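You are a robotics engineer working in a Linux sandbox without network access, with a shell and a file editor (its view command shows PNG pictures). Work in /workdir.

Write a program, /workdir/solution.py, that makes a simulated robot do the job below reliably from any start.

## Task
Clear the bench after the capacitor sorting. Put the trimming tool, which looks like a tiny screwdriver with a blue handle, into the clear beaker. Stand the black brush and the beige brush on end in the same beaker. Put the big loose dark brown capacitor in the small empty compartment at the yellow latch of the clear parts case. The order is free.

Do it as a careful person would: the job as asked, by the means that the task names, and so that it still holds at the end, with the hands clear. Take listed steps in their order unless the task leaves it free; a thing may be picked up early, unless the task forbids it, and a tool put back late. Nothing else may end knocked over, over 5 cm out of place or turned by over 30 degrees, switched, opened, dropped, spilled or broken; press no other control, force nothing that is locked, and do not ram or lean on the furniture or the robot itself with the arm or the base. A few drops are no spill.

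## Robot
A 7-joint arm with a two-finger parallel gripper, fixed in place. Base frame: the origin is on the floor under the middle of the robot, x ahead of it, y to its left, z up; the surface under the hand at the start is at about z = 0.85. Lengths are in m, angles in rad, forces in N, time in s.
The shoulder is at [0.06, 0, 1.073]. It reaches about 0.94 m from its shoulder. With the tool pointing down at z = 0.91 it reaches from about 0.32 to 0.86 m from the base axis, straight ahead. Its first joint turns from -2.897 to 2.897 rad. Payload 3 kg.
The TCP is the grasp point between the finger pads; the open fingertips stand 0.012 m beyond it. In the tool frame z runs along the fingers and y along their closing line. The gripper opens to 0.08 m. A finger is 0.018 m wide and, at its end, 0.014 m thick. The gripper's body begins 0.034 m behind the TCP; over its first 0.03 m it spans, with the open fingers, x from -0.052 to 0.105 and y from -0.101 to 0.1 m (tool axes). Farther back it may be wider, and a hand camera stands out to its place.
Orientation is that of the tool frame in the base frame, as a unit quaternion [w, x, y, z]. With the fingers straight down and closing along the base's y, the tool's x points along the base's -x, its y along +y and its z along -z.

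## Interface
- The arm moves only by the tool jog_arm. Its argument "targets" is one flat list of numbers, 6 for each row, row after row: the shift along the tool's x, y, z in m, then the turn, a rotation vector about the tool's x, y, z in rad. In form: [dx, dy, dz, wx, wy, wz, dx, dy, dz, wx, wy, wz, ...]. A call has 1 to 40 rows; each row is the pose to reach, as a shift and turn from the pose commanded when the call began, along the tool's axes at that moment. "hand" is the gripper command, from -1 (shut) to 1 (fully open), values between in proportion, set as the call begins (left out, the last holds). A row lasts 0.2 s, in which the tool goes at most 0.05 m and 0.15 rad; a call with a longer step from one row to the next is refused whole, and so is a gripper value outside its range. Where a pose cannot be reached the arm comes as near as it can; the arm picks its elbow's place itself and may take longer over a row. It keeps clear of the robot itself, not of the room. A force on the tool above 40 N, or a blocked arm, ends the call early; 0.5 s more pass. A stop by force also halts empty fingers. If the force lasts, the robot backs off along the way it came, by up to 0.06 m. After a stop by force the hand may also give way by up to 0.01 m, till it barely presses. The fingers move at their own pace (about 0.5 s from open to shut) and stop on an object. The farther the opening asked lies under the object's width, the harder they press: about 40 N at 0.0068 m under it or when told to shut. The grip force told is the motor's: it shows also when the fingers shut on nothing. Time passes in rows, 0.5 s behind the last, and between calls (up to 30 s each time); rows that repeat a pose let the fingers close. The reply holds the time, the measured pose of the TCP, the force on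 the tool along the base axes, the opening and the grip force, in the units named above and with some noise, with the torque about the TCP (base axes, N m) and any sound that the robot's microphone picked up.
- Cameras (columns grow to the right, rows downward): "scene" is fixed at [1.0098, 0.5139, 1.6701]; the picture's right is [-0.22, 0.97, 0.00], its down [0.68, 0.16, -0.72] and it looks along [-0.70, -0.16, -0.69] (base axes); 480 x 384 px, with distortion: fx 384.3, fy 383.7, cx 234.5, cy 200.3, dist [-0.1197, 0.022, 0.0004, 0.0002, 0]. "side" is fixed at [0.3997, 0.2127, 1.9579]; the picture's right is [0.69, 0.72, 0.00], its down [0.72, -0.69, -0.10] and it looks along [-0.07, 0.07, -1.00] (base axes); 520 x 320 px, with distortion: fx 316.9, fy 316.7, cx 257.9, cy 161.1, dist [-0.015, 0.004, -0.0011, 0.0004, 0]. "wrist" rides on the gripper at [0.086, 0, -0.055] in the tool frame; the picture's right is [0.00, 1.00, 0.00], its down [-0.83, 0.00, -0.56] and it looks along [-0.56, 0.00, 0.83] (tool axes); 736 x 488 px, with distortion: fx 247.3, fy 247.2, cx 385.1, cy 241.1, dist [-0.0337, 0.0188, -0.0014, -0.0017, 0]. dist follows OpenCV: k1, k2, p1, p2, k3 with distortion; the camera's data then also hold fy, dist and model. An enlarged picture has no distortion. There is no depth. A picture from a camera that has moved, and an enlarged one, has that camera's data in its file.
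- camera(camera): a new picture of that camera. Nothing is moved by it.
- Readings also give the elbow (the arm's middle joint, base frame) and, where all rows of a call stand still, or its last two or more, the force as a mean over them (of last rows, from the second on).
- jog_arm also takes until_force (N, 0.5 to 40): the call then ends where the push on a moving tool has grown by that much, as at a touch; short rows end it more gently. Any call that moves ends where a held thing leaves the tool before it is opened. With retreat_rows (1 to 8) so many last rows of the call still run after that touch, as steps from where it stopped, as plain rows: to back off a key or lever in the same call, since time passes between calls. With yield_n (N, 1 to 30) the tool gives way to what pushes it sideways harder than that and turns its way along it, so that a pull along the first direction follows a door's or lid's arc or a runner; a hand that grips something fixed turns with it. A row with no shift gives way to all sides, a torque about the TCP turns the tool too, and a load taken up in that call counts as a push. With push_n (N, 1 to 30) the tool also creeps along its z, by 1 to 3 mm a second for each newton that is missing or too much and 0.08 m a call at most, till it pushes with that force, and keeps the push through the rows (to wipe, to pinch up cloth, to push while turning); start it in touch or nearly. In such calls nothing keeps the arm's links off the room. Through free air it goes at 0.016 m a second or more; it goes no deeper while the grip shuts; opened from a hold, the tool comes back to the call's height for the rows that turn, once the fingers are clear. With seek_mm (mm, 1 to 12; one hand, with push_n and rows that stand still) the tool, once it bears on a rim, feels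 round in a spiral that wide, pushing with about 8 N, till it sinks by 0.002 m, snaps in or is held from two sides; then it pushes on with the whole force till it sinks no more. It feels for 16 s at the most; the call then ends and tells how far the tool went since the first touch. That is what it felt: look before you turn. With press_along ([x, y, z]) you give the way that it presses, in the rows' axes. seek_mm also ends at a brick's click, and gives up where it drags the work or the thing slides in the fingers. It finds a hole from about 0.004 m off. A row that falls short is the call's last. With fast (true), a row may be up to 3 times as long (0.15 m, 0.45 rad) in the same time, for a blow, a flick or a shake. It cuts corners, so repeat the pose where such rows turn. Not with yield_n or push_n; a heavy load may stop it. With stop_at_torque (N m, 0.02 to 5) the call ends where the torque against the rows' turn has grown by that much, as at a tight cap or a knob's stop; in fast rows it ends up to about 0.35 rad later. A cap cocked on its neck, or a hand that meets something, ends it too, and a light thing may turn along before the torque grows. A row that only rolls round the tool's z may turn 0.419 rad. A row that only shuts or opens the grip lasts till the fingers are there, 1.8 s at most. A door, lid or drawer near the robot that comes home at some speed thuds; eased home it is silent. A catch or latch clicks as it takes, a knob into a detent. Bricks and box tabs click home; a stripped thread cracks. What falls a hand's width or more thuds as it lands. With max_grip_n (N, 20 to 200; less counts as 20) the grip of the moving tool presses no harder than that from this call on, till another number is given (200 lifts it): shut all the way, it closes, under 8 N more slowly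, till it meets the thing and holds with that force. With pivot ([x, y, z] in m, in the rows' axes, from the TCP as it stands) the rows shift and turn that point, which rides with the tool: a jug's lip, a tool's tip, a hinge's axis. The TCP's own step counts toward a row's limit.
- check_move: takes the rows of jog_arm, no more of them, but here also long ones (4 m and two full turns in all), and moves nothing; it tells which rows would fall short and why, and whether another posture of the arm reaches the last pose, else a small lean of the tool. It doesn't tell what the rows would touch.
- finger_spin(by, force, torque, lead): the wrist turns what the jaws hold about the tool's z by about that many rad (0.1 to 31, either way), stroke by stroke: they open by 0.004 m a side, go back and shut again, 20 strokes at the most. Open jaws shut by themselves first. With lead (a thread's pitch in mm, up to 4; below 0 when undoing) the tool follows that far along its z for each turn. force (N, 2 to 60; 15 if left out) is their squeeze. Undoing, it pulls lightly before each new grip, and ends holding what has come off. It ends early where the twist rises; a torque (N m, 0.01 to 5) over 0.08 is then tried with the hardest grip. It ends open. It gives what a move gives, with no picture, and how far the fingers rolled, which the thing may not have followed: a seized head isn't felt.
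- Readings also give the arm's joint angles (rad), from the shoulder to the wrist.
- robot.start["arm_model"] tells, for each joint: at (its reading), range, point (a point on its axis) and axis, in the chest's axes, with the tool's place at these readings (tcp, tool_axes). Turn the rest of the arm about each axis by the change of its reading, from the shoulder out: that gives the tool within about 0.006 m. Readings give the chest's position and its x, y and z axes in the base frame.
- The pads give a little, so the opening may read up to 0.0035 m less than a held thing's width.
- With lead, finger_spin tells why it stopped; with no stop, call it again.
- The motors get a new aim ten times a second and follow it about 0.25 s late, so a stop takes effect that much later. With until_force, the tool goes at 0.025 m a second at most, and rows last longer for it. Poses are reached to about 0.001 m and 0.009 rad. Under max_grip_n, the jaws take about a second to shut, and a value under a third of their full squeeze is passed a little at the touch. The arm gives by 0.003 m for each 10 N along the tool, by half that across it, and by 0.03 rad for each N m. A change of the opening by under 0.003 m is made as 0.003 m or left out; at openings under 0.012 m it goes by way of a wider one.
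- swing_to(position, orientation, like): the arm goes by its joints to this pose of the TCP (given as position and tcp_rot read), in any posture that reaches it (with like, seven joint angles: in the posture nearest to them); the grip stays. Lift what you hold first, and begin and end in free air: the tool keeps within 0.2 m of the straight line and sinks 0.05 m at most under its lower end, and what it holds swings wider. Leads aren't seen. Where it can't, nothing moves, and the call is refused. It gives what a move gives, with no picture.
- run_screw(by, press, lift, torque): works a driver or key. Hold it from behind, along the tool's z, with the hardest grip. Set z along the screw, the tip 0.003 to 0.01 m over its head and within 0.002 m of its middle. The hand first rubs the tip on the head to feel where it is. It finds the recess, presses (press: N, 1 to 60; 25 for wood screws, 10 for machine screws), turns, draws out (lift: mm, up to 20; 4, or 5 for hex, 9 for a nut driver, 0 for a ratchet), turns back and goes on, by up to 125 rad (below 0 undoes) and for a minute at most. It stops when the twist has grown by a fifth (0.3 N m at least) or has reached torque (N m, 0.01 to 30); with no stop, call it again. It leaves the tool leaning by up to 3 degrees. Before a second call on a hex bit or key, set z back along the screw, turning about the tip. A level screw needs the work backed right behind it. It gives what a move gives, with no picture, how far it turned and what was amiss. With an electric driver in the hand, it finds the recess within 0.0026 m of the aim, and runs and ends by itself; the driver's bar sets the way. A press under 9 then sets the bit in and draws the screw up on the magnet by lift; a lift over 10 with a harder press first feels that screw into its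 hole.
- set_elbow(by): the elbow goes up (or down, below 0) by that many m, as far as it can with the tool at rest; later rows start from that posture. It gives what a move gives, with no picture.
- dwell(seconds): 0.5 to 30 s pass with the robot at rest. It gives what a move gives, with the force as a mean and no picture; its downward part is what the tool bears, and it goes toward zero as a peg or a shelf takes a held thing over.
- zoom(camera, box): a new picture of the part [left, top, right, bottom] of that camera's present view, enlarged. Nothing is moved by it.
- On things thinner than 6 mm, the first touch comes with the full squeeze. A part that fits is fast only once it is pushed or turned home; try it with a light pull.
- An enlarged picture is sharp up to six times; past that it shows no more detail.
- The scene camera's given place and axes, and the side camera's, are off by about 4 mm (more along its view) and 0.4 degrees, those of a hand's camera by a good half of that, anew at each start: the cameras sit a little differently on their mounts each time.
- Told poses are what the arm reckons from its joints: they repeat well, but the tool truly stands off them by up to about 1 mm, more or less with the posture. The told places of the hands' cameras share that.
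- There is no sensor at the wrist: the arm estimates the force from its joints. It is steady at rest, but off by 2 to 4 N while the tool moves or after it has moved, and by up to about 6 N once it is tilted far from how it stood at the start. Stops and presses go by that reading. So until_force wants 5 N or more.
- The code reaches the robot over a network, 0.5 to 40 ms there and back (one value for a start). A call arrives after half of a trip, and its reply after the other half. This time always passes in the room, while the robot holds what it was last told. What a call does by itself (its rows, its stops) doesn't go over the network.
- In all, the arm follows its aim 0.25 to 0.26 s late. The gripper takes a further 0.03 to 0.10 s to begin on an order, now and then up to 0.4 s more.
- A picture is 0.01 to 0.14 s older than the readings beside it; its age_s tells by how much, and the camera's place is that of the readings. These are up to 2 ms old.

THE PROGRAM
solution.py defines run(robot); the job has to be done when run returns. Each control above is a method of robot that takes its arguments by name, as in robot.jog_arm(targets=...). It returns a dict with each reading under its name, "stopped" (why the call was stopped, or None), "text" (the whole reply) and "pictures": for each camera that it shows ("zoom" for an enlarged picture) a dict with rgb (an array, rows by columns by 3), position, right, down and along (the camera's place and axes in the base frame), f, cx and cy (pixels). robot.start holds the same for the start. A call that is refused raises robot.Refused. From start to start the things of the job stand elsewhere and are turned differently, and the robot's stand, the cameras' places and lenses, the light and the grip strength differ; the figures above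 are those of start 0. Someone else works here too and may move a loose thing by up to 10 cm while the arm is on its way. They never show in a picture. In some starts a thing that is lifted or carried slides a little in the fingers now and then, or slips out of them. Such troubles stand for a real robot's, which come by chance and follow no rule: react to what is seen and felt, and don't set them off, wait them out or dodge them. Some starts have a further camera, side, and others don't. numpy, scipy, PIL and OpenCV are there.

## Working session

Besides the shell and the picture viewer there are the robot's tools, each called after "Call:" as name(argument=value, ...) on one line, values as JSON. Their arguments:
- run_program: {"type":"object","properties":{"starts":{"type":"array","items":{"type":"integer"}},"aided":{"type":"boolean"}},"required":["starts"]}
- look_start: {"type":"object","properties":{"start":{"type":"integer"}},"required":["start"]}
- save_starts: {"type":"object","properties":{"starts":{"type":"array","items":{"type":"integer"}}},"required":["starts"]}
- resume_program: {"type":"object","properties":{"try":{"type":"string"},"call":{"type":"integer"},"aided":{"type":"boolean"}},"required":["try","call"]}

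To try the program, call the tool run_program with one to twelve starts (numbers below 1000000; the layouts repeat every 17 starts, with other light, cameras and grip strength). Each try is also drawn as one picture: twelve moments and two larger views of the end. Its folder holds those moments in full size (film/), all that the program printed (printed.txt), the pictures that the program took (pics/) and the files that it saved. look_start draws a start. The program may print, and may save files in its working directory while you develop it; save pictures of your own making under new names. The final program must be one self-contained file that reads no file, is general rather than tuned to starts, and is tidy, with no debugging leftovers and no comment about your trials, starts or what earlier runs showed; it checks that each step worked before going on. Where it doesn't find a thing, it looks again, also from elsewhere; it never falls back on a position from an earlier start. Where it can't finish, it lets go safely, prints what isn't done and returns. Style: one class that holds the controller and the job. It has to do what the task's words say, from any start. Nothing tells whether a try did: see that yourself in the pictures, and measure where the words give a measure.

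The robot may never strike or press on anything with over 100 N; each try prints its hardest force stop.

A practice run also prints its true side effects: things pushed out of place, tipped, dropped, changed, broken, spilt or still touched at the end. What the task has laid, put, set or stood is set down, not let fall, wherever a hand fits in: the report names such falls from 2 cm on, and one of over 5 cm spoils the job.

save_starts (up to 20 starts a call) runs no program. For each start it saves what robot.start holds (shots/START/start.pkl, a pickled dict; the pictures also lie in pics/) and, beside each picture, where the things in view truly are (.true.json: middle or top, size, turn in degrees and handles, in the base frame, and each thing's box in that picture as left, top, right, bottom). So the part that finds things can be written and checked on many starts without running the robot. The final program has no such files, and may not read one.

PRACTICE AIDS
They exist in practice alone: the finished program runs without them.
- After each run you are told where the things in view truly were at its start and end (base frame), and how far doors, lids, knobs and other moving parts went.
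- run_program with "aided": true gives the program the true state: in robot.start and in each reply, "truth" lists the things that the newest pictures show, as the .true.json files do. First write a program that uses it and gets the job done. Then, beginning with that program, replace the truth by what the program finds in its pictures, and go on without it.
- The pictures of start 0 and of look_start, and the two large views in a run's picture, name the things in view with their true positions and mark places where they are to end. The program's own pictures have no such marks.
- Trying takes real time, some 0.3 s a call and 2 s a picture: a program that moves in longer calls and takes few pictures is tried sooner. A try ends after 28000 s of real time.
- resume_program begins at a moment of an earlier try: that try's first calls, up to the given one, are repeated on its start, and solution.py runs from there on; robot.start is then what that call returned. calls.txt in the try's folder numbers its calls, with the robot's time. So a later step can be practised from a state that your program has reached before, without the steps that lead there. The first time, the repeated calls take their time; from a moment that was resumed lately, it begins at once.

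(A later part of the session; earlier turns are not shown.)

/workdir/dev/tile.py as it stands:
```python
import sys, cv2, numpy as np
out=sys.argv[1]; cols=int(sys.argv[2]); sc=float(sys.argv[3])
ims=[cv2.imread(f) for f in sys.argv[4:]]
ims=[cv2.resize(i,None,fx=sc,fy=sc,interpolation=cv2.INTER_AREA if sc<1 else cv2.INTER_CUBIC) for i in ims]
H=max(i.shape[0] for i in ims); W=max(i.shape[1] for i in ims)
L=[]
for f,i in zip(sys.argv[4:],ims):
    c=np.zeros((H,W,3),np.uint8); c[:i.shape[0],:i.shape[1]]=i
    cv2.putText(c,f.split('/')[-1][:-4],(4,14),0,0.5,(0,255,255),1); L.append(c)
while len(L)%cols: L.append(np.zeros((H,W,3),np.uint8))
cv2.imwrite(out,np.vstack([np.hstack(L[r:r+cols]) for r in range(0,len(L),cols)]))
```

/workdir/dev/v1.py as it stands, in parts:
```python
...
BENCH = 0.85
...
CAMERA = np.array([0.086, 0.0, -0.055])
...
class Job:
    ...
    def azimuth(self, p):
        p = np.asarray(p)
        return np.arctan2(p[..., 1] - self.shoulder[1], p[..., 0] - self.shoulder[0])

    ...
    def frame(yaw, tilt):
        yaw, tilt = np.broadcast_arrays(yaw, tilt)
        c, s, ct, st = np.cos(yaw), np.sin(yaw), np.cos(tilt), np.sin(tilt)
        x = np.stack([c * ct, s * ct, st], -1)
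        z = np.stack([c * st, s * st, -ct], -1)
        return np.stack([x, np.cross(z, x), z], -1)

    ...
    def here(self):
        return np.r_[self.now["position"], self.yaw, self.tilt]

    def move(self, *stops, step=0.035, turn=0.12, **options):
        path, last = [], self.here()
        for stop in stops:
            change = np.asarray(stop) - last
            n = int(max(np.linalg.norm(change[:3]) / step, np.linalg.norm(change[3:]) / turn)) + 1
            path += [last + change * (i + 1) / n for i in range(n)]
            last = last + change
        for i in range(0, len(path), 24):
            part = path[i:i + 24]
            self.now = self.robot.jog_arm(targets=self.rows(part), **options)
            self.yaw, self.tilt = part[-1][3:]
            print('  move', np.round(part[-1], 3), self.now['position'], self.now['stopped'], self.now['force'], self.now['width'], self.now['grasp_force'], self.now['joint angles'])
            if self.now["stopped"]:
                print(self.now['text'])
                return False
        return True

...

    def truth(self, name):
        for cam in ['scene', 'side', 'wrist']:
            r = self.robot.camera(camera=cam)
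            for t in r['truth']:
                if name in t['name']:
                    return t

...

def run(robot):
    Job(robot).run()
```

Call:
run_program(starts=[0], aided=true)

```text
start 0: the program ran to its end; ended at 124 s after 84 calls; force stops 0; side effects: none; picture: runs/004_start0/film.png
truly, at the start (base frame, m): trimming tool middle [0.047, 0.546, 0.854], turned 73.0 degrees; lab beaker middle [0.488, 0.281, 0.897], turned -23.0 degrees; board brush middle [0.256, 0.564, 0.855], turned -160.0 degrees; flux brush middle [0.501, 0.119, 0.855], turned -55.0 degrees; 4700 microfarad radial capacitor middle [0.132, 0.61, 0.859], turned -118.0 degrees; empty latch compartment top [0.445, 0.713, 0.852], turned -60.0 degrees; 1000 microfarad axial capacitor middle [0.157, 0.726, 0.857], turned 18.0 degrees; 1000 microfarad axial capacitor middle [0.201, 0.719, 0.857], turned 31.0 degrees; 1000 microfarad axial capacitor middle [0.242, 0.71, 0.857], turned 19.0 degrees; 680 microfarad radial capacitor middle [0.382, 0.538, 0.856], turned -50.0 degrees; 1000 microfarad axial capacitor middle [0.185, 0.731, 0.858], turned 31.0 degrees; film capacitor middle [0.304, 0.666, 0.854], turned -91.0 degrees
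truly, at the end (base frame, m): trimming tool middle [0.484, 0.283, 0.884], turned -130.0 degrees; lab beaker middle [0.482, 0.285, 0.897], turned -22.0 degrees; board brush middle [0.486, 0.296, 0.916], turned 26.0 degrees; flux brush middle [0.504, 0.284, 0.918], turned 58.0 degrees; 4700 microfarad radial capacitor middle [0.447, 0.712, 0.872], turned -131.0 degrees; empty latch compartment top [0.445, 0.713, 0.852], turned -60.0 degrees; case latch middle [0.405, 0.689, 0.907], slid to 0.0 (shut 0.012, open 0.0); dipped capacitor middle [0.469, 0.665, 0.876], turned -21.0 degrees; bead capacitor middle [0.458, 0.678, 0.871], turned -140.0 degrees; dipped capacitor middle [0.463, 0.669, 0.872], turned -66.0 degrees; bead capacitor middle [0.47, 0.657, 0.871], turned -88.0 degrees; parts case middle [0.509, 0.751, 0.877], turned -60.0 degrees; 10 nanofarad block capacitor middle [0.474, 0.675, 0.868], turned -84.0 degrees; dipped capacitor middle [0.46, 0.673, 0.865], turned 126.0 degrees; 22 microfarad radial capacitor middle [0.442, 0.769, 0.868], turned -8.0 degrees; 4.7 nanofarad tubular capacitor middle [0.422, 0.757, 0.867], turned 69.0 degrees
truly, parts that move: alcohol pump dish slides from 0 (shut) to 7 (open) mm: -0 at the start, -0 to -0 on the way, -0 at the end; fan switch slides from 0 (shut) to 14 (open) mm: 0 at the start, 0 to 0 on the way, 0 at the end; case latch slides from 12 (shut) to 0 (open) mm: 0 at the start, 0 to 0 on the way, 0 at the end
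 1, 'foot_top_z': [0.89, 0.908]}]
  ik [-7.33 -1.05  5.24 11.52] [-1.   -1.    0.73 -1.  ]
  q [ 1.     0.996  0.048  1.007  0.263  1.009 -1.198]
  move [ 0.431  0.709  0.96   5.333 -0.286] [0.4311, 0.7086, 0.9616] None [0.8, 1.1, -0.7] 0.0163 40.0 [1.051, 0.895, -0.026, 1.023, 0.314, 1.119, -1.281]
  move [ 0.445  0.713  0.96   5.236 -0.3  ] [0.4444, 0.7129, 0.96] None [0.5, 0.6, -1.1] 0.0163 39.8 [1.047, 0.939, -0.04, 0.955, 0.321, 1.127, -1.192]
  move [ 0.445  0.713  0.902  5.236 -0.3  ] [0.4448, 0.7129, 0.9021] None [-0.3, 2.2, 0.9] 0.0163 40.1 [1.037, 0.993, -0.017, 1.011, 0.332, 1.012, -1.222]
   truth [{'name': 'trimming tool', 'centre': [0.484, 0.283, 0.884], 'size': [0.082, 0.013, 0.009], 'yaw': -130.0, 'tilt': 45, 'foot_top_z': [0.851, 0.916]}, {'name': 'lab beaker', 'centre': [0.482, 0.285, 0.897], 'size': [0.075, 0.071, 0.095], 'yaw': -22.0, 'tilt': 0, 'foot_top_z': [0.85, 0.945]}, {'name': 'board brush', 'centre': [0.486, 0.296, 0.916], 'size': [0.132, 0.014, 0.01], 'yaw': 26.0, 'tilt': 73, 'foot_top_z': [0.853, 0.978]}, {'name': 'flux brush', 'centre': [0.504, 0.284, 0.918], 'size': [0.132, 0.01, 0.01], 'yaw': 58.0, 'tilt': 73, 'foot_top_z': [0.854, 0.983]}, {'name': '4700 microfarad radial capacitor', 'centre': [0.439, 0.724, 0.902], 'size': [0.04, 0.018, 0.018], 'yaw': 120.0, 'tilt': 17, 'foot_top_z': [0.888, 0.917]}, {'name': '470 microfarad 25 volt radial capacitor', 'centre': [0.458, 0.676, 0.857], 'size': [0.018, 0.01, 0.01], 'yaw': -150.0, 'tilt': 0, 'foot_top_z': [0.852, 0.862]}]
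  grip 0.0213 0.0217 0.1 None [-0.3, 2.3, 0.9] [0.4448, 0.713, 0.9022]
  move [ 0.445  0.713  0.98   5.236 -0.3  ] [0.4455, 0.7131, 0.98] None [1.4, 1.2, -0.7] 0.0217 0.0 [1.028, 0.92, -0.014, 0.942, 0.304, 1.147, -1.176]
   truth [{'name': 'trimming tool', 'centre': [0.484, 0.283, 0.884], 'size': [0.082, 0.013, 0.009], 'yaw': -130.0, 'tilt': 45, 'foot_top_z': [0.851, 0.916]}, {'name': 'lab beaker', 'centre': [0.482, 0.285, 0.897], 'size': [0.075, 0.071, 0.095], 'yaw': -22.0, 'tilt': 0, 'foot_top_z': [0.85, 0.945]}, {'name': 'board brush', 'centre': [0.486, 0.296, 0.916], 'size': [0.132, 0.014, 0.01], 'yaw': 26.0, 'tilt': 73, 'foot_top_z': [0.853, 0.978]}, {'name': 'flux brush', 'centre': [0.504, 0.284, 0.918], 'size': [0.132, 0.01, 0.01], 'yaw': 58.0, 'tilt': 73, 'foot_top_z': [0.854, 0.983]}, {'name': '4700 microfarad radial capacitor', 'centre': [0.447, 0.712, 0.872], 'size': [0.04, 0.018, 0.018], 'yaw': -131.0, 'tilt': 90, 'foot_top_z': [0.852, 0.892]}]
```

```bash
cd /workdir; python3 - <<'E'
import re
for l in open('runs/004_start0/printed.txt'):
    if l.startswith('   truth'):
        L=eval(l[8:]); print('   T',[(t['name'][:5],t['centre'],t['yaw'],t['tilt'],t['foot_top_z']) for t in L if t['name'][:4]!='470 '])
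    else: print(l.rstrip()[:170])
E
ls runs/004_start0/pics | grep png | tr '\n' ' '
```

```text
  ik [-5.01  1.27  7.56 13.84] [-1.    0.02  0.06 -1.14]
  q [ 2.467  0.491 -0.708  2.654  0.209 -0.519 -2.71 ]
  move [0.075 0.494 1.1   5.528 0.   ] [0.0752, 0.494, 1.1] None [1.3, 0.3, -1.1] 0.0315 0.1 [1.513, -0.178, 0.024, 2.196, 0.007, 1.129, -0.855]
  move [0.038 0.515 1.    7.557 0.733] [0.0372, 0.5151, 0.9993] None [-0.6, 1.7, -1.3] 0.0315 0.1 [1.258, -0.101, 0.248, 2.517, -1.538, 0.14, -1.415]
  move [0.038 0.515 0.886 7.557 0.733] [0.0376, 0.5157, 0.8868] None [1.2, 1.1, 0.8] 0.0315 0.0 [1.248, 0.199, 0.309, 2.402, -2.218, 0.288, -0.742]
  move [0.038 0.515 0.866 7.557 0.733] [0.0381, 0.5153, 0.8664] None [0.8, 1.7, 0.6] 0.0315 0.0 [1.241, 0.251, 0.323, 2.391, -2.274, 0.323, -0.679]
  grip 0 0.0122 40.8 None [0.8, 1.7, 0.7] [0.0381, 0.5152, 0.8664]
  move [0.038 0.515 0.906 7.557 0.733] [0.0368, 0.5143, 0.906] None [1.7, 2.4, -0.3] 0.0122 40.3 [1.244, 0.145, 0.305, 2.419, -2.14, 0.253, -0.817]
   T [('trimm', [0.046, 0.545, 0.894], 73.0, 0, [0.89, 0.899]), ('lab b', [0.488, 0.281, 0.897], -23.0, 0, [0.85, 0.945]), ('board', [0.256, 0.564, 0.855], -160.0, 0, [0.85, 0.86]), ('flux ', [0.501, 0.119, 0.855], -55.0, 0, [0.85, 0.86]), ('4700 ', [0.132, 0.61, 0.859], -118.0, 0, [0.85, 0.868])]
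trimming tool lower end [ 0.00046786 -0.00091396  0.01940431]
  move [0.25  0.404 1.08  6.03  0.074] [0.2506, 0.4053, 1.0795] None [-1.0, 0.7, 0.1] 0.0122 39.2 [1.23, -0.311, -0.07, 2.386, -0.106, 1.061, -1.67]
  move [ 0.488  0.281  1.08   4.322 -0.663] [0.4878, 0.2802, 1.0815] None [-0.4, 1.7, -0.6] 0.0122 40.1 [0.991, -0.326, -0.435, 2.543, 0.641, 0.417, -1.176]
  move [ 0.488  0.281  1.044  4.322 -0.663] [0.4877, 0.2811, 1.0433] None [1.8, 1.7, 0.6] 0.0122 39.6 [1.061, -0.255, -0.485, 2.56, 0.773, 0.353, -1.295]
  move [ 0.488  0.281  0.974  4.322 -0.663] [0.488, 0.2816, 0.9737] None [1.5, 1.3, 0.4] 0.0122 40.4 [1.197, -0.075, -0.592, 2.527, 1.253, 0.323, -1.73]
  move [ 0.488  0.281  0.944  4.322 -0.663] [0.4877, 0.2819, 0.9431] None [0.7, 1.8, 1.1] 0.0122 40.1 [1.196, 0.021, -0.59, 2.499, 1.452, 0.354, -1.906]
   T [('trimm', [0.49, 0.288, 0.909], -114.0, 81, [0.867, 0.95]), ('lab b', [0.488, 0.281, 0.897], -23.0, 0, [0.85, 0.945]), ('board', [0.256, 0.564, 0.855], -160.0, 0, [0.85, 0.86]), ('flux ', [0.501, 0.119, 0.855], -55.0, 0, [0.85, 0.86]), ('4700 ', [0.132, 0.61, 0.859], -118.0, 0, [0.85, 0.868])]
  grip 0.019200000000000002 0.019 0.1 None [0.5, 1.6, 0.7] [0.4878, 0.2818, 0.9431]
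   T [('trimm', [0.485, 0.284, 0.884], -145.0, 50, [0.85, 0.918]), ('lab b', [0.487, 0.282, 0.897], -23.0, 0, [0.85, 0.945]), ('board', [0.256, 0.564, 0.855], -160.0, 0, [0.85, 0.86]), ('flux ', [0.501, 0.119, 0.855], -55.0, 0, [0.85, 0.86]), ('4700 ', [0.132, 0.61, 0.859], -118.0, 0, [0.85, 0.868])]
  move [ 0.481  0.265  0.987  4.322 -0.663] [0.4806, 0.2637, 0.9865] None [1.6, 2.2, -0.6] 0.019 0.1 [1.237, -0.176, -0.656, 2.592, 1.122, 0.286, -1.653]
  move [0.516 0.349 1.05  4.322 0.2  ] [0.5164, 0.3494, 1.0509] None [-0.5, 0.7, -2.7] 0.019 0.0 [0.89, 0.202, -0.222, 1.834, -0.058, 1.283, -0.489]
   T [('trimm', [0.485, 0.284, 0.884], -145.0, 50, [0.85, 0.918]), ('lab b', [0.487, 0.282, 0.897], -23.0, 0, [0.85, 0.945]), ('board', [0.256, 0.564, 0.855], -160.0, 0, [0.85, 0.86]), ('flux ', [0.501, 0.119, 0.855], -55.0, 0, [0.85, 0.86]), ('4700 ', [0.132, 0.61, 0.859], -118.0, 0, [0.85, 0.868])]
  ik [-5.93  0.35  6.63 12.92] [-1.   -1.    0.84 -1.  ]
  q [ 1.536  0.386 -0.203  2.201 -1.355  0.543 -0.927]
  move [0.234 0.556 1.071 6.632 0.209] [0.2337, 0.5552, 1.0731] None [-0.3, 1.1, 0.0] 0.0319 0.0 [1.138, 0.04, 0.171, 2.049, -0.215, 0.941, -2.068]
  move [0.234 0.556 1.    6.632 0.733] [0.234, 0.556, 0.9993] None [0.0, 2.0, 0.1] 0.0319 0.1 [1.203, 0.098, 0.166, 2.246, -1.124, 0.702, -1.264]
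  move [0.234 0.556 0.886 6.632 0.733] [0.2341, 0.5555, 0.8859] None [-0.5, 2.3, 1.7] 0.0319 0.1 [1.302, 0.335, 0.051, 2.21, -1.367, 0.635, -0.963]
  move [0.234 0.556 0.866 6.632 0.733] [0.2341, 0.556, 0.8662] None [0.7, 1.5, -0.1] 0.0319 0.1 [1.3, 0.379, 0.044, 2.197, -1.417, 0.611, -0.913]
  grip 0 0.0091 40.0 None [0.8, 1.4, 0.0] [0.2341, 0.556, 0.8663]
  move [0.234 0.556 0.906 6.632 0.733] [0.2337, 0.5562, 0.9061] None [0.3, 0.8, -0.8] 0.0091 40.4 [1.288, 0.288, 0.065, 2.224, -1.337, 0.635, -1.009]
   T [('trimm', [0.485, 0.284, 0.884], -145.0, 50, [0.85, 0.918]), ('lab b', [0.487, 0.282, 0.897], -23.0, 0, [0.85, 0.945]), ('board', [0.256, 0.564, 0.895], -160.0, 1, [0.889, 0.9]), ('flux ', [0.501, 0.119, 0.855], -55.0, 0, [0.85, 0.86]), ('4700 ', [0.132, 0.61, 0.859], -118.0, 0, [0.85, 0.868])]
board brush lower end [-0.01591123  0.00104849  0.00411602]
  move [ 0.385  0.387  1.08   5.178 -0.146] [0.3852, 0.3876, 1.0805] None [0.9, 1.5, 0.4] 0.0091 39.7 [1.047, -0.161, -0.206, 2.241, 0.119, 1.007, -1.264]
  move [ 0.474  0.287  1.08   4.322 -0.663] [0.4741, 0.2854, 1.0799] None [-0.6, 2.0, -0.7] 0.0091 40.5 [0.951, -0.344, -0.368, 2.573, 0.639, 0.408, -1.14]
  move [ 0.474  0.287  1.044  4.322 -0.663] [0.4739, 0.288, 1.0446] None [1.0, 1.9, 0.1] 0.0091 40.4 [1.038, -0.278, -0.429, 2.588, 0.785, 0.335, -1.279]
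  move [ 0.474  0.287  0.974  4.322 -0.663] [0.4744, 0.2867, 0.9735] None [1.4, 1.5, 1.6] 0.0091 40.0 [1.197, -0.098, -0.553, 2.555, 1.283, 0.284, -1.742]
  move [ 0.474  0.287  0.944  4.322 -0.663] [0.4746, 0.2867, 0.9484] stopped in row 6: the force on the tool changed by as much as was asked; the commanded pose now lies 
time_s: 62.2
position: [0.4746, 0.2867, 0.9484]
tcp_rot: [0.27, -0.525, 0.785, 0.184]
force: [1.4, 1.9, 1.4]
wrist_torque: [-0.34, 0.05, 0.32]
width: 0.0091
grasp_force: 40.1
joint angles: [1.197, -0.019, -0.56, 2.529, 1.449, 0.325, -1.89]
elbow: [0.1238, 0.0432, 1.3901]
joints allow a turn about the tool's z of: [3.84, -1.745]
chest position: [-0.0001, 0.0, 1.0731]
chest axes: [[1.0, 0.0, 0.0], [0.0, 1.0, 0.0], [0.0, 0.0, 1.0]]
stopped in row 6: the force on the tool changed by as much as was asked; the commanded pose now lies on the row's line, as far along as the tool got
   T [('trimm', [0.486, 0.282, 0.884], -132.0, 46, [0.851, 0.917]), ('lab b', [0.485, 0.285, 0.898], -23.0, 1, [0.85, 0.946]), ('board', [0.477, 0.294, 0.92], 65.0, 82, [0.854, 0.986]), ('flux ', [0.501, 0.119, 0.855], -55.0, 0, [0.85, 0.86]), ('4700 ', [0.132, 0.61, 0.859], -118.0, 0, [0.85, 0.868])]
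  grip 0.0161 0.016 0.1 None [1.0, 2.2, 0.7] [0.4745, 0.2867, 0.9484]
   T [('trimm', [0.481, 0.286, 0.884], -130.0, 45, [0.851, 0.916]), ('lab b', [0.479, 0.288, 0.897], -22.0, 0, [0.85, 0.945]), ('board', [0.483, 0.304, 0.918], 36.0, 70, [0.854, 0.982]), ('flux ', [0.501, 0.119, 0.855], -55.0, 0, [0.85, 0.86]), ('4700 ', [0.132, 0.61, 0.859], -118.0, 0, [0.85, 0.868])]
  move [ 0.467  0.27   0.992  4.322 -0.663] [0.4676, 0.2694, 0.9919] None [0.7, 1.5, -0.9] 0.016 0.1 [1.124, -0.202, -0.518, 2.621, 1.091, 0.283, -1.593]
  move [0.516 0.349 1.05  4.322 0.2  ] [0.5159, 0.3494, 1.0503] None [0.0, 0.8, -1.3] 0.016 0.0 [0.785, 0.197, -0.108, 1.838, -0.084, 1.283, -0.468]
   T [('trimm', [0.481, 0.286, 0.884], -130.0, 45, [0.851, 0.916]), ('lab b', [0.479, 0.288, 0.897], -22.0, 0, [0.85, 0.945]), ('board', [0.483, 0.304, 0.918], 36.0, 70, [0.854, 0.982]), ('flux ', [0.501, 0.119, 0.855], -55.0, 0, [0.85, 0.86]), ('4700 ', [0.132, 0.61, 0.859], -118.0, 0, [0.85, 0.868])]
  ik [-4.1   2.18  8.46 14.75] [-1.    0.83 -0.92 -1.  ]
  q [-1.000e-03  3.410e-01  1.400e-02  2.208e+00  6.450e-01  1.151e+00
  5.320e-01]
  move [0.516 0.098 1.043 2.182 0.419] [0.5161, 0.0978, 1.0418] None [0.5, 1.8, 1.1] 0.0319 0.0 [0.463, -0.096, -0.375, 2.239, 0.346, 1.227, 0.89]
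  move [0.516 0.098 1.    2.182 0.733] [0.5153, 0.0985, 1.0004] None [2.1, 1.9, 1.1] 0.0319 0.0 [0.408, 0.099, -0.431, 2.168, 0.62, 1.415, 0.658]
  move [0.516 0.098 0.886 2.182 0.733] [0.5151, 0.0981, 0.8863] None [1.6, 2.1, 0.6] 0.0319 0.0 [0.38, 0.323, -0.386, 2.199, 0.738, 1.257, 0.483]
  move [0.516 0.098 0.866 2.182 0.733] [0.5148, 0.0982, 0.8656] None [1.8, 1.6, 1.0] 0.0319 0.0 [0.407, 0.374, -0.408, 2.194, 0.773, 1.237, 0.445]
  grip 0 0.0091 39.3 None [1.8, 1.6, 1.1] [0.5147, 0.0982, 0.8656]
  move [0.516 0.098 0.906 2.182 0.733] [0.5155, 0.098, 0.9055] None [0.9, 0.4, -0.4] 0.0091 40.4 [0.412, 0.286, -0.422, 2.197, 0.721, 1.286, 0.511]
   T [('trimm', [0.481, 0.286, 0.884], -130.0, 45, [0.851, 0.916]), ('lab b', [0.479, 0.288, 0.897], -22.0, 0, [0.85, 0.945]), ('board', [0.483, 0.304, 0.918], 36.0, 70, [0.854, 0.982]), ('flux ', [0.501, 0.119, 0.895], -56.0, 0, [0.89, 0.9]), ('4700 ', [0.132, 0.61, 0.859], -118.0, 0, [0.85, 0.868]), ('board', [0.82, 0.156, 0.861], -45.0, 0, [0.85, 0.872])]
flux brush lower end [ 0.00369125 -0.01478614  0.0066252 ]
  move [ 0.5    0.236  1.08   3.429 -0.397] [0.4986, 0.2372, 1.08] None [-1.3, 0.7, -0.4] 0.0091 40.0 [0.67, -0.318, -0.162, 2.513, -0.255, 0.565, 0.4]
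  move [ 0.496  0.268  1.08   3.722 -0.663] [0.4973, 0.268, 1.0798] None [0.7, 1.1, -0.5] 0.0091 40.2 [0.773, -0.311, -0.26, 2.644, -0.239, 0.14, 0.15]
  move [ 0.496  0.268  1.048  3.722 -0.663] [0.4955, 0.2687, 1.0488] None [0.0, 1.4, -0.9] 0.0091 40.0 [0.778, -0.243, -0.274, 2.683, -0.234, 0.026, 0.134]
  move [ 0.496  0.268  0.978  3.722 -0.663] [0.4965, 0.268, 0.9778] None [0.5, 2.4, 1.4] 0.0091 40.0 [0.763, -0.044, -0.271, 2.71, -0.232, -0.188, 0.154]
  move [ 0.496  0.268  0.948  3.722 -0.663] [0.4967, 0.2683, 0.9601] stopped in row 6: the force on the tool changed by as much as was asked; the commanded pose now lies 
time_s: 91.7
position: [0.4967, 0.2683, 0.9601]
tcp_rot: [0.312, -0.272, 0.906, 0.092]
force: [0.2, -0.3, 1.1]
wrist_torque: [-0.12, -0.04, 0.21]
width: 0.0091
grasp_force: 40.2
joint angles: [0.761, 0.016, -0.274, 2.71, -0.243, -0.253, 0.161]
elbow: [0.1371, 0.042, 1.3879]
joints allow a turn about the tool's z of: [1.92, -3.84]
chest position: [-0.0001, 0.0001, 1.0731]
chest axes: [[1.0, 0.0, 0.0], [0.0, 1.0, -0.0001], [0.0, 0.0001, 1.0]]
stopped in row 6: the force on the tool changed by as much as was asked; the commanded pose now lies on the row's line, as far along as the tool got
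   T [('trimm', [0.482, 0.285, 0.884], -130.0, 45, [0.851, 0.916]), ('lab b', [0.481, 0.287, 0.898], -22.0, 0, [0.85, 0.945]), ('board', [0.485, 0.303, 0.918], 35.0, 70, [0.854, 0.982]), ('flux ', [0.501, 0.272, 0.933], 32.0, 80, [0.868, 0.999]), ('4700 ', [0.132, 0.61, 0.859], -118.0, 0, [0.85, 0.868])]
  grip 0.0161 0.0163 0.1 None [0.2, 0.4, -0.5] [0.4965, 0.2682, 0.9603]
   T [('trimm', [0.484, 0.283, 0.884], -130.0, 45, [0.851, 0.916]), ('lab b', [0.482, 0.285, 0.897], -22.0, 0, [0.85, 0.945]), ('board', [0.486, 0.296, 0.916], 26.0, 73, [0.853, 0.978]), ('flux ', [0.503, 0.275, 0.92], 43.0, 77, [0.854, 0.985]), ('4700 ', [0.132, 0.61, 0.859], -118.0, 0, [0.85, 0.868])]
  move [ 0.481  0.258  1.004  3.722 -0.663] [0.4813, 0.2584, 1.003] None [-0.4, 1.5, -1.1] 0.0163 0.0 [0.688, -0.169, -0.182, 2.765, -0.168, -0.12, 0.089]
  move [0.549 0.321 1.05  3.722 0.2  ] [0.5495, 0.3214, 1.051] None [1.1, 1.2, -0.6] 0.0163 0.1 [0.771, 0.253, -0.211, 1.761, 0.054, 1.335, -0.038]
   T [('trimm', [0.484, 0.283, 0.884], -130.0, 45, [0.851, 0.916]), ('lab b', [0.482, 0.285, 0.897], -22.0, 0, [0.85, 0.945]), ('board', [0.486, 0.296, 0.916], 26.0, 73, [0.853, 0.978]), ('flux ', [0.504, 0.284, 0.918], 58.0, 73, [0.854, 0.983]), ('4700 ', [0.132, 0.61, 0.859], -118.0, 0, [0.85, 0.868])]
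  ik [-5.2   1.08  7.37 13.65] [-1.   -0.74  0.87 -1.  ]
  q [ 1.446  0.51  -0.     1.925 -0.     0.707 -2.778]
  move [0.258 0.534 1.1   6.308 0.   ] [0.2577, 0.5355, 1.0978] None [1.5, 1.3, -0.6] 0.0403 0.0 [1.045, 0.052, 0.178, 1.936, -0.021, 1.157, -1.932]
  move [0.138 0.621 1.    7.365 0.   ] [0.138, 0.6218, 1.0006] None [-0.4, 0.5, 0.9] 0.0403 0.1 [1.178, 0.314, 0.293, 1.852, -0.106, 0.99, -2.709]
  move [0.138 0.621 0.883 7.365 0.   ] [0.1379, 0.6217, 0.8833] None [0.4, 0.6, -1.5] 0.0403 0.0 [1.218, 0.487, 0.241, 1.922, -0.164, 0.75, -2.672]
  move [0.138 0.621 0.863 7.365 0.   ] [0.1381, 0.6218, 0.8636] None [-0.6, 1.4, -0.1] 0.0403 0.1 [1.22, 0.524, 0.237, 1.922, -0.18, 0.716, -2.662]
  grip 0 0.0163 39.9 None [-1.3, 1.4, -0.4] [0.1384, 0.621, 0.8633]
  move [0.138 0.621 0.903 7.365 0.   ] [0.138, 0.6215, 0.9026] None [0.1, 1.2, -0.6] 0.0163 39.6 [1.199, 0.454, 0.264, 1.918, -0.161, 0.789, -2.674]
   T [('trimm', [0.484, 0.283, 0.884], -130.0, 45, [0.851, 0.916]), ('lab b', [0.482, 0.285, 0.897], -22.0, 0, [0.85, 0.945]), ('board', [0.486, 0.296, 0.916], 26.0, 73, [0.853, 0.978]), ('flux ', [0.504, 0.284, 0.918], 58.0, 73, [0.854, 0.983]), ('4700 ', [0.132, 0.611, 0.899], -118.0, 1, [0.89, 0.908])]
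  ik [-7.33 -1.05  5.24 11.52] [-1.   -1.    0.73 -1.  ]
  q [ 1.     0.996  0.048  1.007  0.263  1.009 -1.198]
  move [ 0.431  0.709  0.96   5.333 -0.286] [0.4311, 0.7086, 0.9616] None [0.8, 1.1, -0.7] 0.0163 40.0 [1.051, 0.895, -0.026, 1.023, 0.314, 1.119, -1.281]
  move [ 0.445  0.713  0.96   5.236 -0.3  ] [0.4444, 0.7129, 0.96] None [0.5, 0.6, -1.1] 0.0163 39.8 [1.047, 0.939, -0.04, 0.955, 0.321, 1.127, -1.192]
  move [ 0.445  0.713  0.902  5.236 -0.3  ] [0.4448, 0.7129, 0.9021] None [-0.3, 2.2, 0.9] 0.0163 40.1 [1.037, 0.993, -0.017, 1.011, 0.332, 1.012, -1.222]
   T [('trimm', [0.484, 0.283, 0.884], -130.0, 45, [0.851, 0.916]), ('lab b', [0.482, 0.285, 0.897], -22.0, 0, [0.85, 0.945]), ('board', [0.486, 0.296, 0.916], 26.0, 73, [0.853, 0.978]), ('flux ', [0.504, 0.284, 0.918], 58.0, 73, [0.854, 0.983]), ('4700 ', [0.439, 0.724, 0.902], 120.0, 17, [0.888, 0.917])]
  grip 0.0213 0.0217 0.1 None [-0.3, 2.3, 0.9] [0.4448, 0.713, 0.9022]
  move [ 0.445  0.713  0.98   5.236 -0.3  ] [0.4455, 0.7131, 0.98] None [1.4, 1.2, -0.7] 0.0217 0.0 [1.028, 0.92, -0.014, 0.942, 0.304, 1.147, -1.176]
   T [('trimm', [0.484, 0.283, 0.884], -130.0, 45, [0.851, 0.916]), ('lab b', [0.482, 0.285, 0.897], -22.0, 0, [0.85, 0.945]), ('board', [0.486, 0.296, 0.916], 26.0, 73, [0.853, 0.978]), ('flux ', [0.504, 0.284, 0.918], 58.0, 73, [0.854, 0.983]), ('4700 ', [0.447, 0.712, 0.872], -131.0, 90, [0.852, 0.892])]
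000_scene.png 000_side.png 000_wrist.png 007_wrist.png 011_wrist.png 012_zoom.png 018_wrist.png 021_zoom.png 024_zoom.png 027_wrist.png 028_zoom.png 034_wrist.png 038_wrist.png 039_zoom.png 044_wrist.png 048_zoom.png 050_zoom.png 054_wrist.png 055_zoom.png 061_wrist.png 065_wrist.png 066_zoom.png 071_wrist.png 075_zoom.png 077_zoom.png 081_wrist.png 082_zoom.png 089_wrist.png 092_wrist.png 093_zoom.png 097_wrist.png 099_zoom.png 103_wrist.png 104_zoom.png 
```

View /workdir/runs/004_start0/film.png

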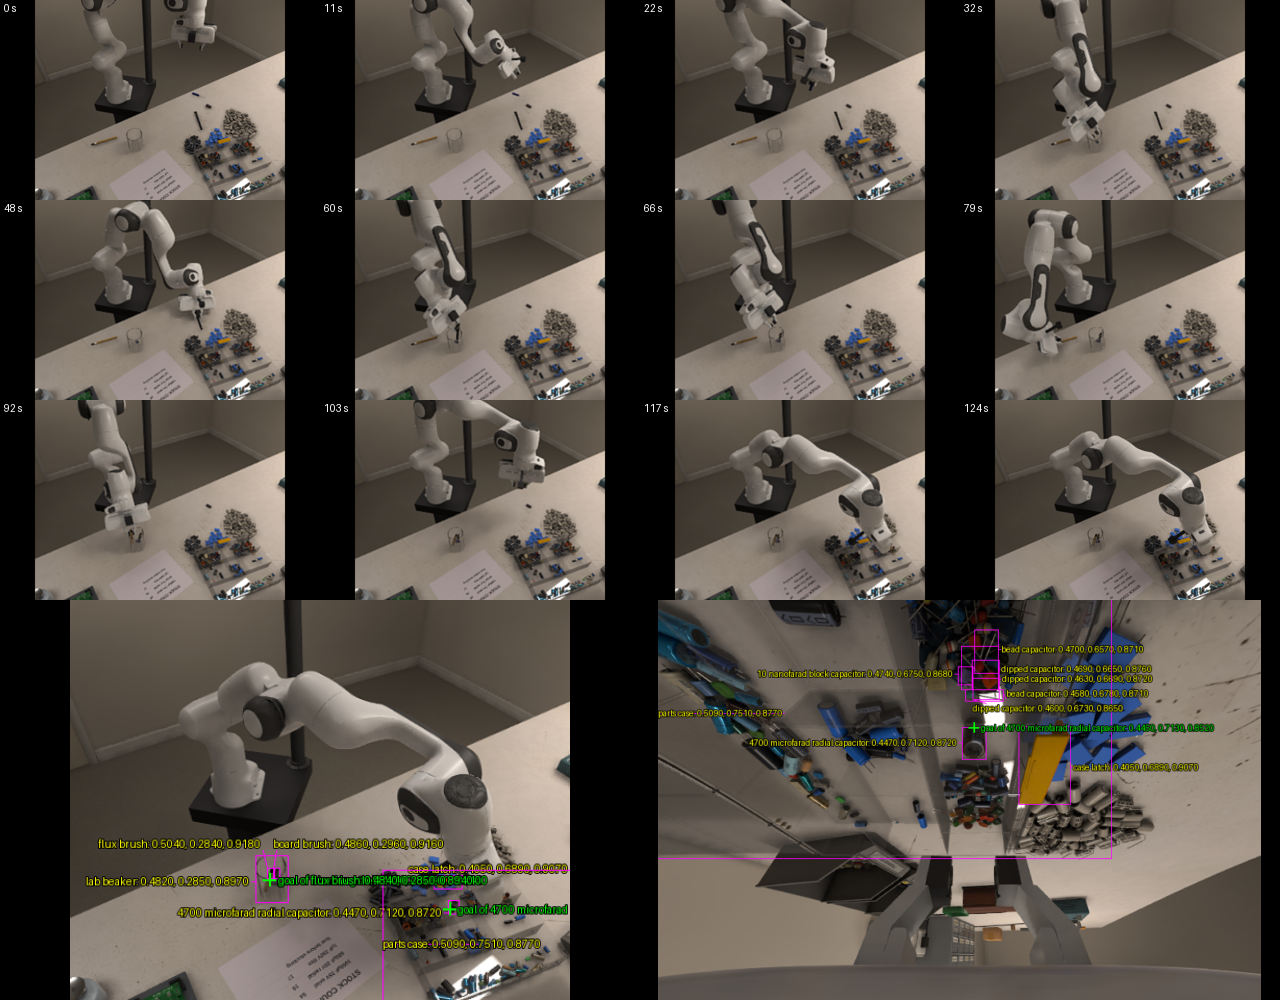

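```bash
cd /workdir/runs/004_start0/pics; python3 /workdir/dev/tile.py /tmp/t.png 3 0.75 007_wrist.png 011_wrist.png 018_wrist.png 027_wrist.png 038_wrist.png 044_wrist.png 054_wrist.png 071_wrist.png 081_wrist.png 092_wrist.png 097_wrist.png 103_wrist.png
```

```text
(no output)
```

View /tmp/t.png

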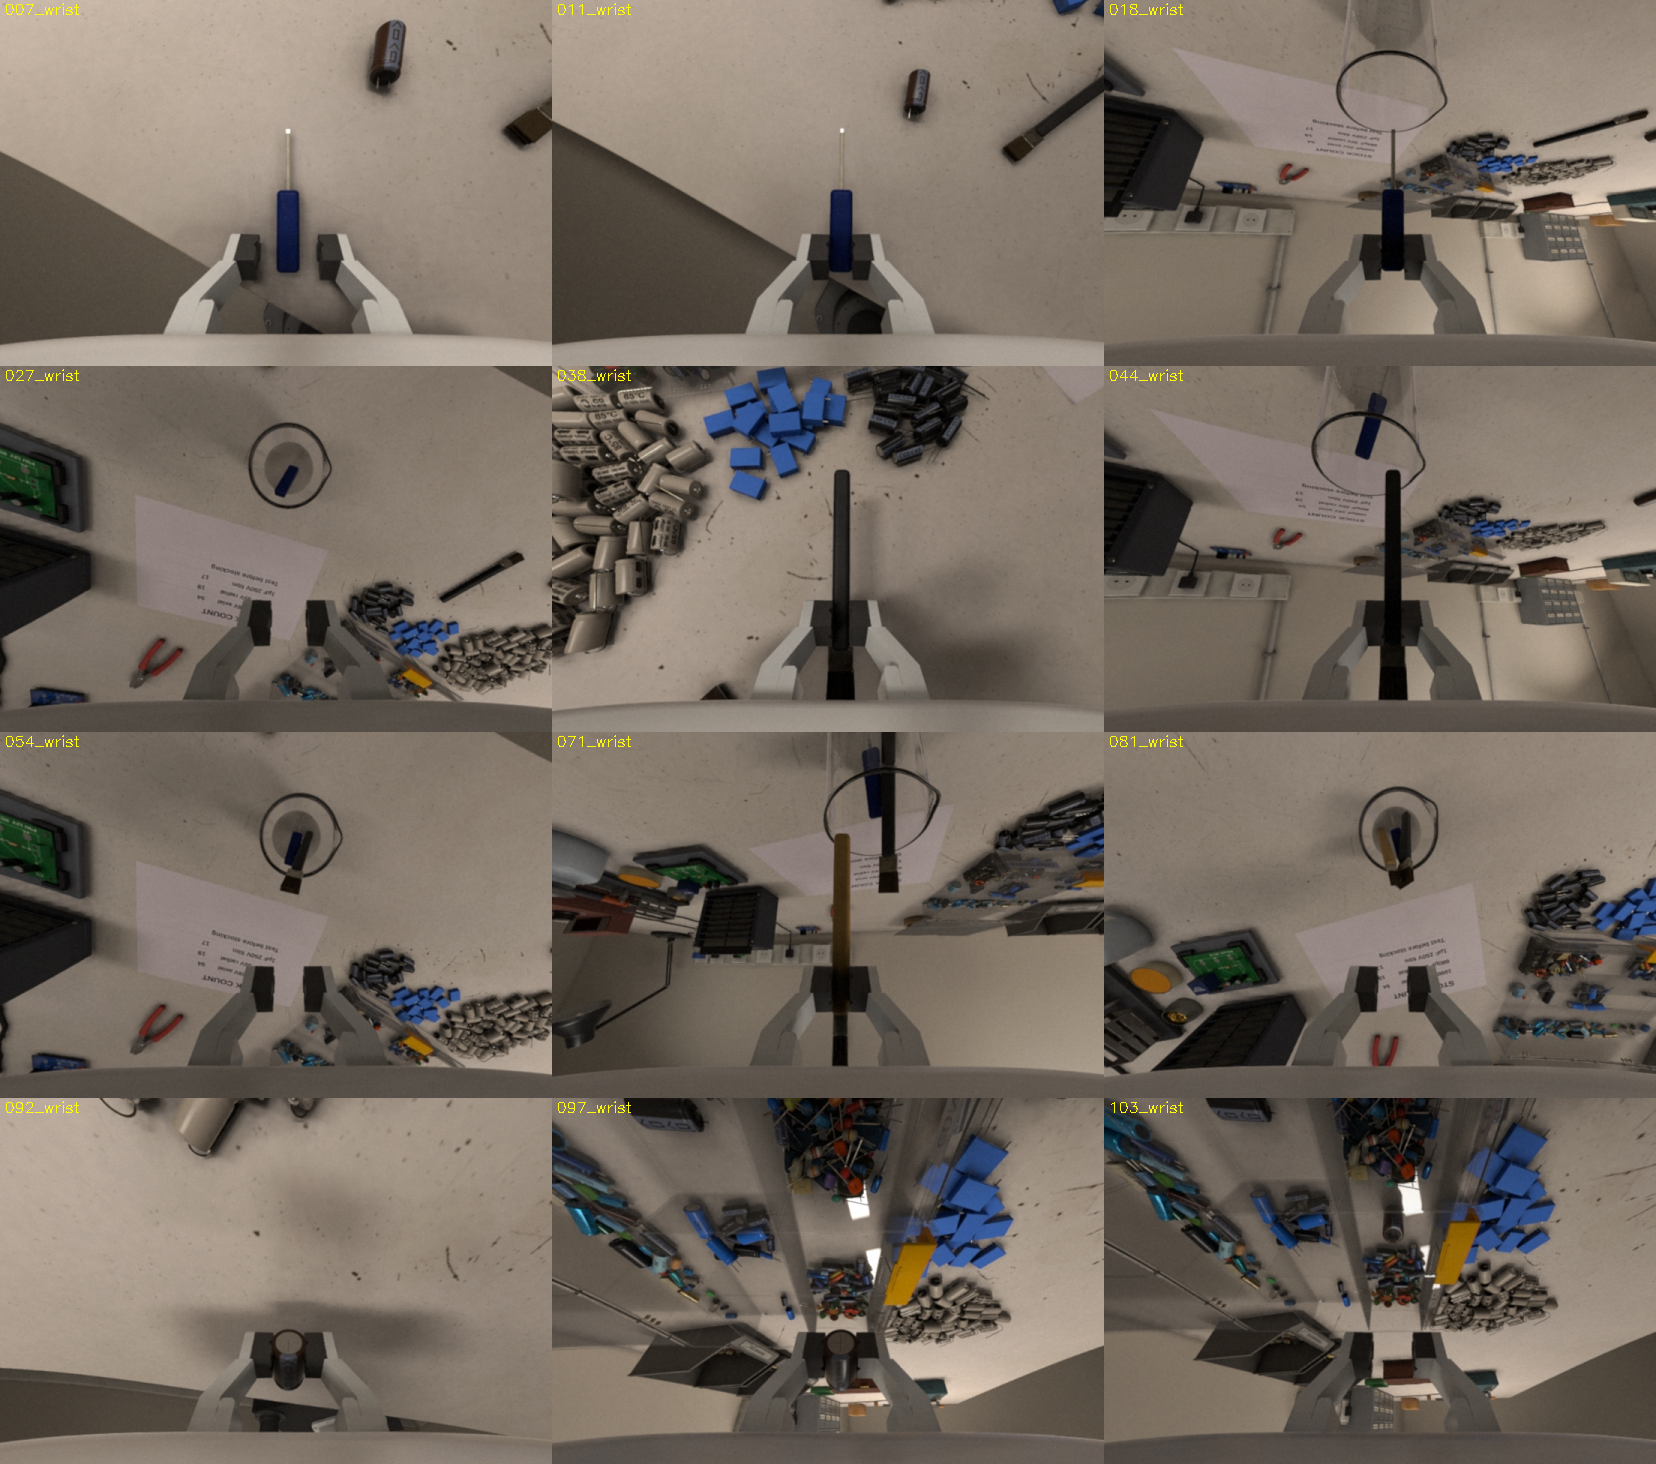

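```bash
cd /workdir; python3 - <<'E'
s=open('dev/v1.py').read()
a=s.index("    def truth(self"); b=s.index("def run(robot)")
s=s[:a]+'''    def snap(self, tag, box=None):
        r = self.robot.camera(camera='wrist')
        self.data.append(dict(tag=tag, pic=r['pictures']['wrist'], now={k: v for k, v in self.now.items() if k not in ('pictures', 'truth')}, truth=r['truth']))

    def eye(self, c, height, yaw, tilt, ahead):
        R = self.frame(yaw, tilt)
        cam = np.r_[c[:2], BENCH + height] + ahead * np.array([np.cos(yaw), np.sin(yaw), 0])
        return np.r_[cam - R @ CAMERA, yaw, tilt]

    def run(self):
        self.data = []
        rng = np.random.default_rng(int(self.now['position'][0] * 1e4) % 1000 + 7)
        T = {t['name']: t for t in self.now['truth']}
        az0 = self.azimuth(self.now['position'])
        fan = [a for a in az0 + np.radians([-120, -80, -40, 0, 40, 80]) if -0.7 < a < 1.95]
        if az0 > 0.7: fan = fan[::-1]
        for a in fan:
            self.move(self.eye(self.shoulder + 0.45 * np.array([np.cos(a), np.sin(a), 0]), 0.42, a + np.pi, 0.25, 0), step=0.045, turn=0.14)
            self.snap('survey')
        names = ['trimming tool', '4700 microfarad radial capacitor', 'board brush', 'empty latch compartment', 'lab beaker', 'flux brush']
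        for name in sorted(names, key=lambda n: self.azimuth(T[n].get('centre', T[n].get('top'))) * (1 if az0 > 0.7 else -1)):
            t = T[name]; c = np.array(t.get('centre', t.get('top'))); az = self.azimuth(c)
            if 'empty' in name:
                self.move(self.eye(c, 0.24, az + np.pi, 0.0, 0.15), step=0.045, turn=0.14); self.snap(name)
                self.move(self.eye(c, 0.2, az + np.pi - 0.9, -0.3, 0.1), step=0.045, turn=0.14); self.snap(name)
                self.move(self.here() + [0, 0, 0.06, 0, 0])
            elif 'beaker' in name:
                self.move(self.eye(c, 0.28, az + np.pi, 0.25, 0.02), step=0.045, turn=0.14); self.snap(name)
                self.move([*c[:2], 1.05, az + np.pi + rng.choice([-1, 1]) * rng.uniform(0.6, 1.8), -0.66], step=0.045, turn=0.14); self.snap(name)
            else:
                self.move(self.eye(c, 0.24, az + np.pi + rng.uniform(-1, 1.5), 0.3, 0.02), step=0.045, turn=0.14); self.snap(name)
        pickle.dump(dict(data=self.data, start=self.robot.start), open('data.pkl', 'wb'))

'''+s[b:]
s=s.replace("            print('  move', np.round(part[-1], 3), self.now['position'], self.now['stopped'], self.now['force'], self.now['width'], self.now['grasp_force'], self.now['joint angles'])\n","")
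s=s.replace("print(self.now['text'])","print(self.now['stopped'][:150])")
open('solution.py','w').write(s); open('dev/collect.py','w').write(s)
E
```

```text
(no output)
```

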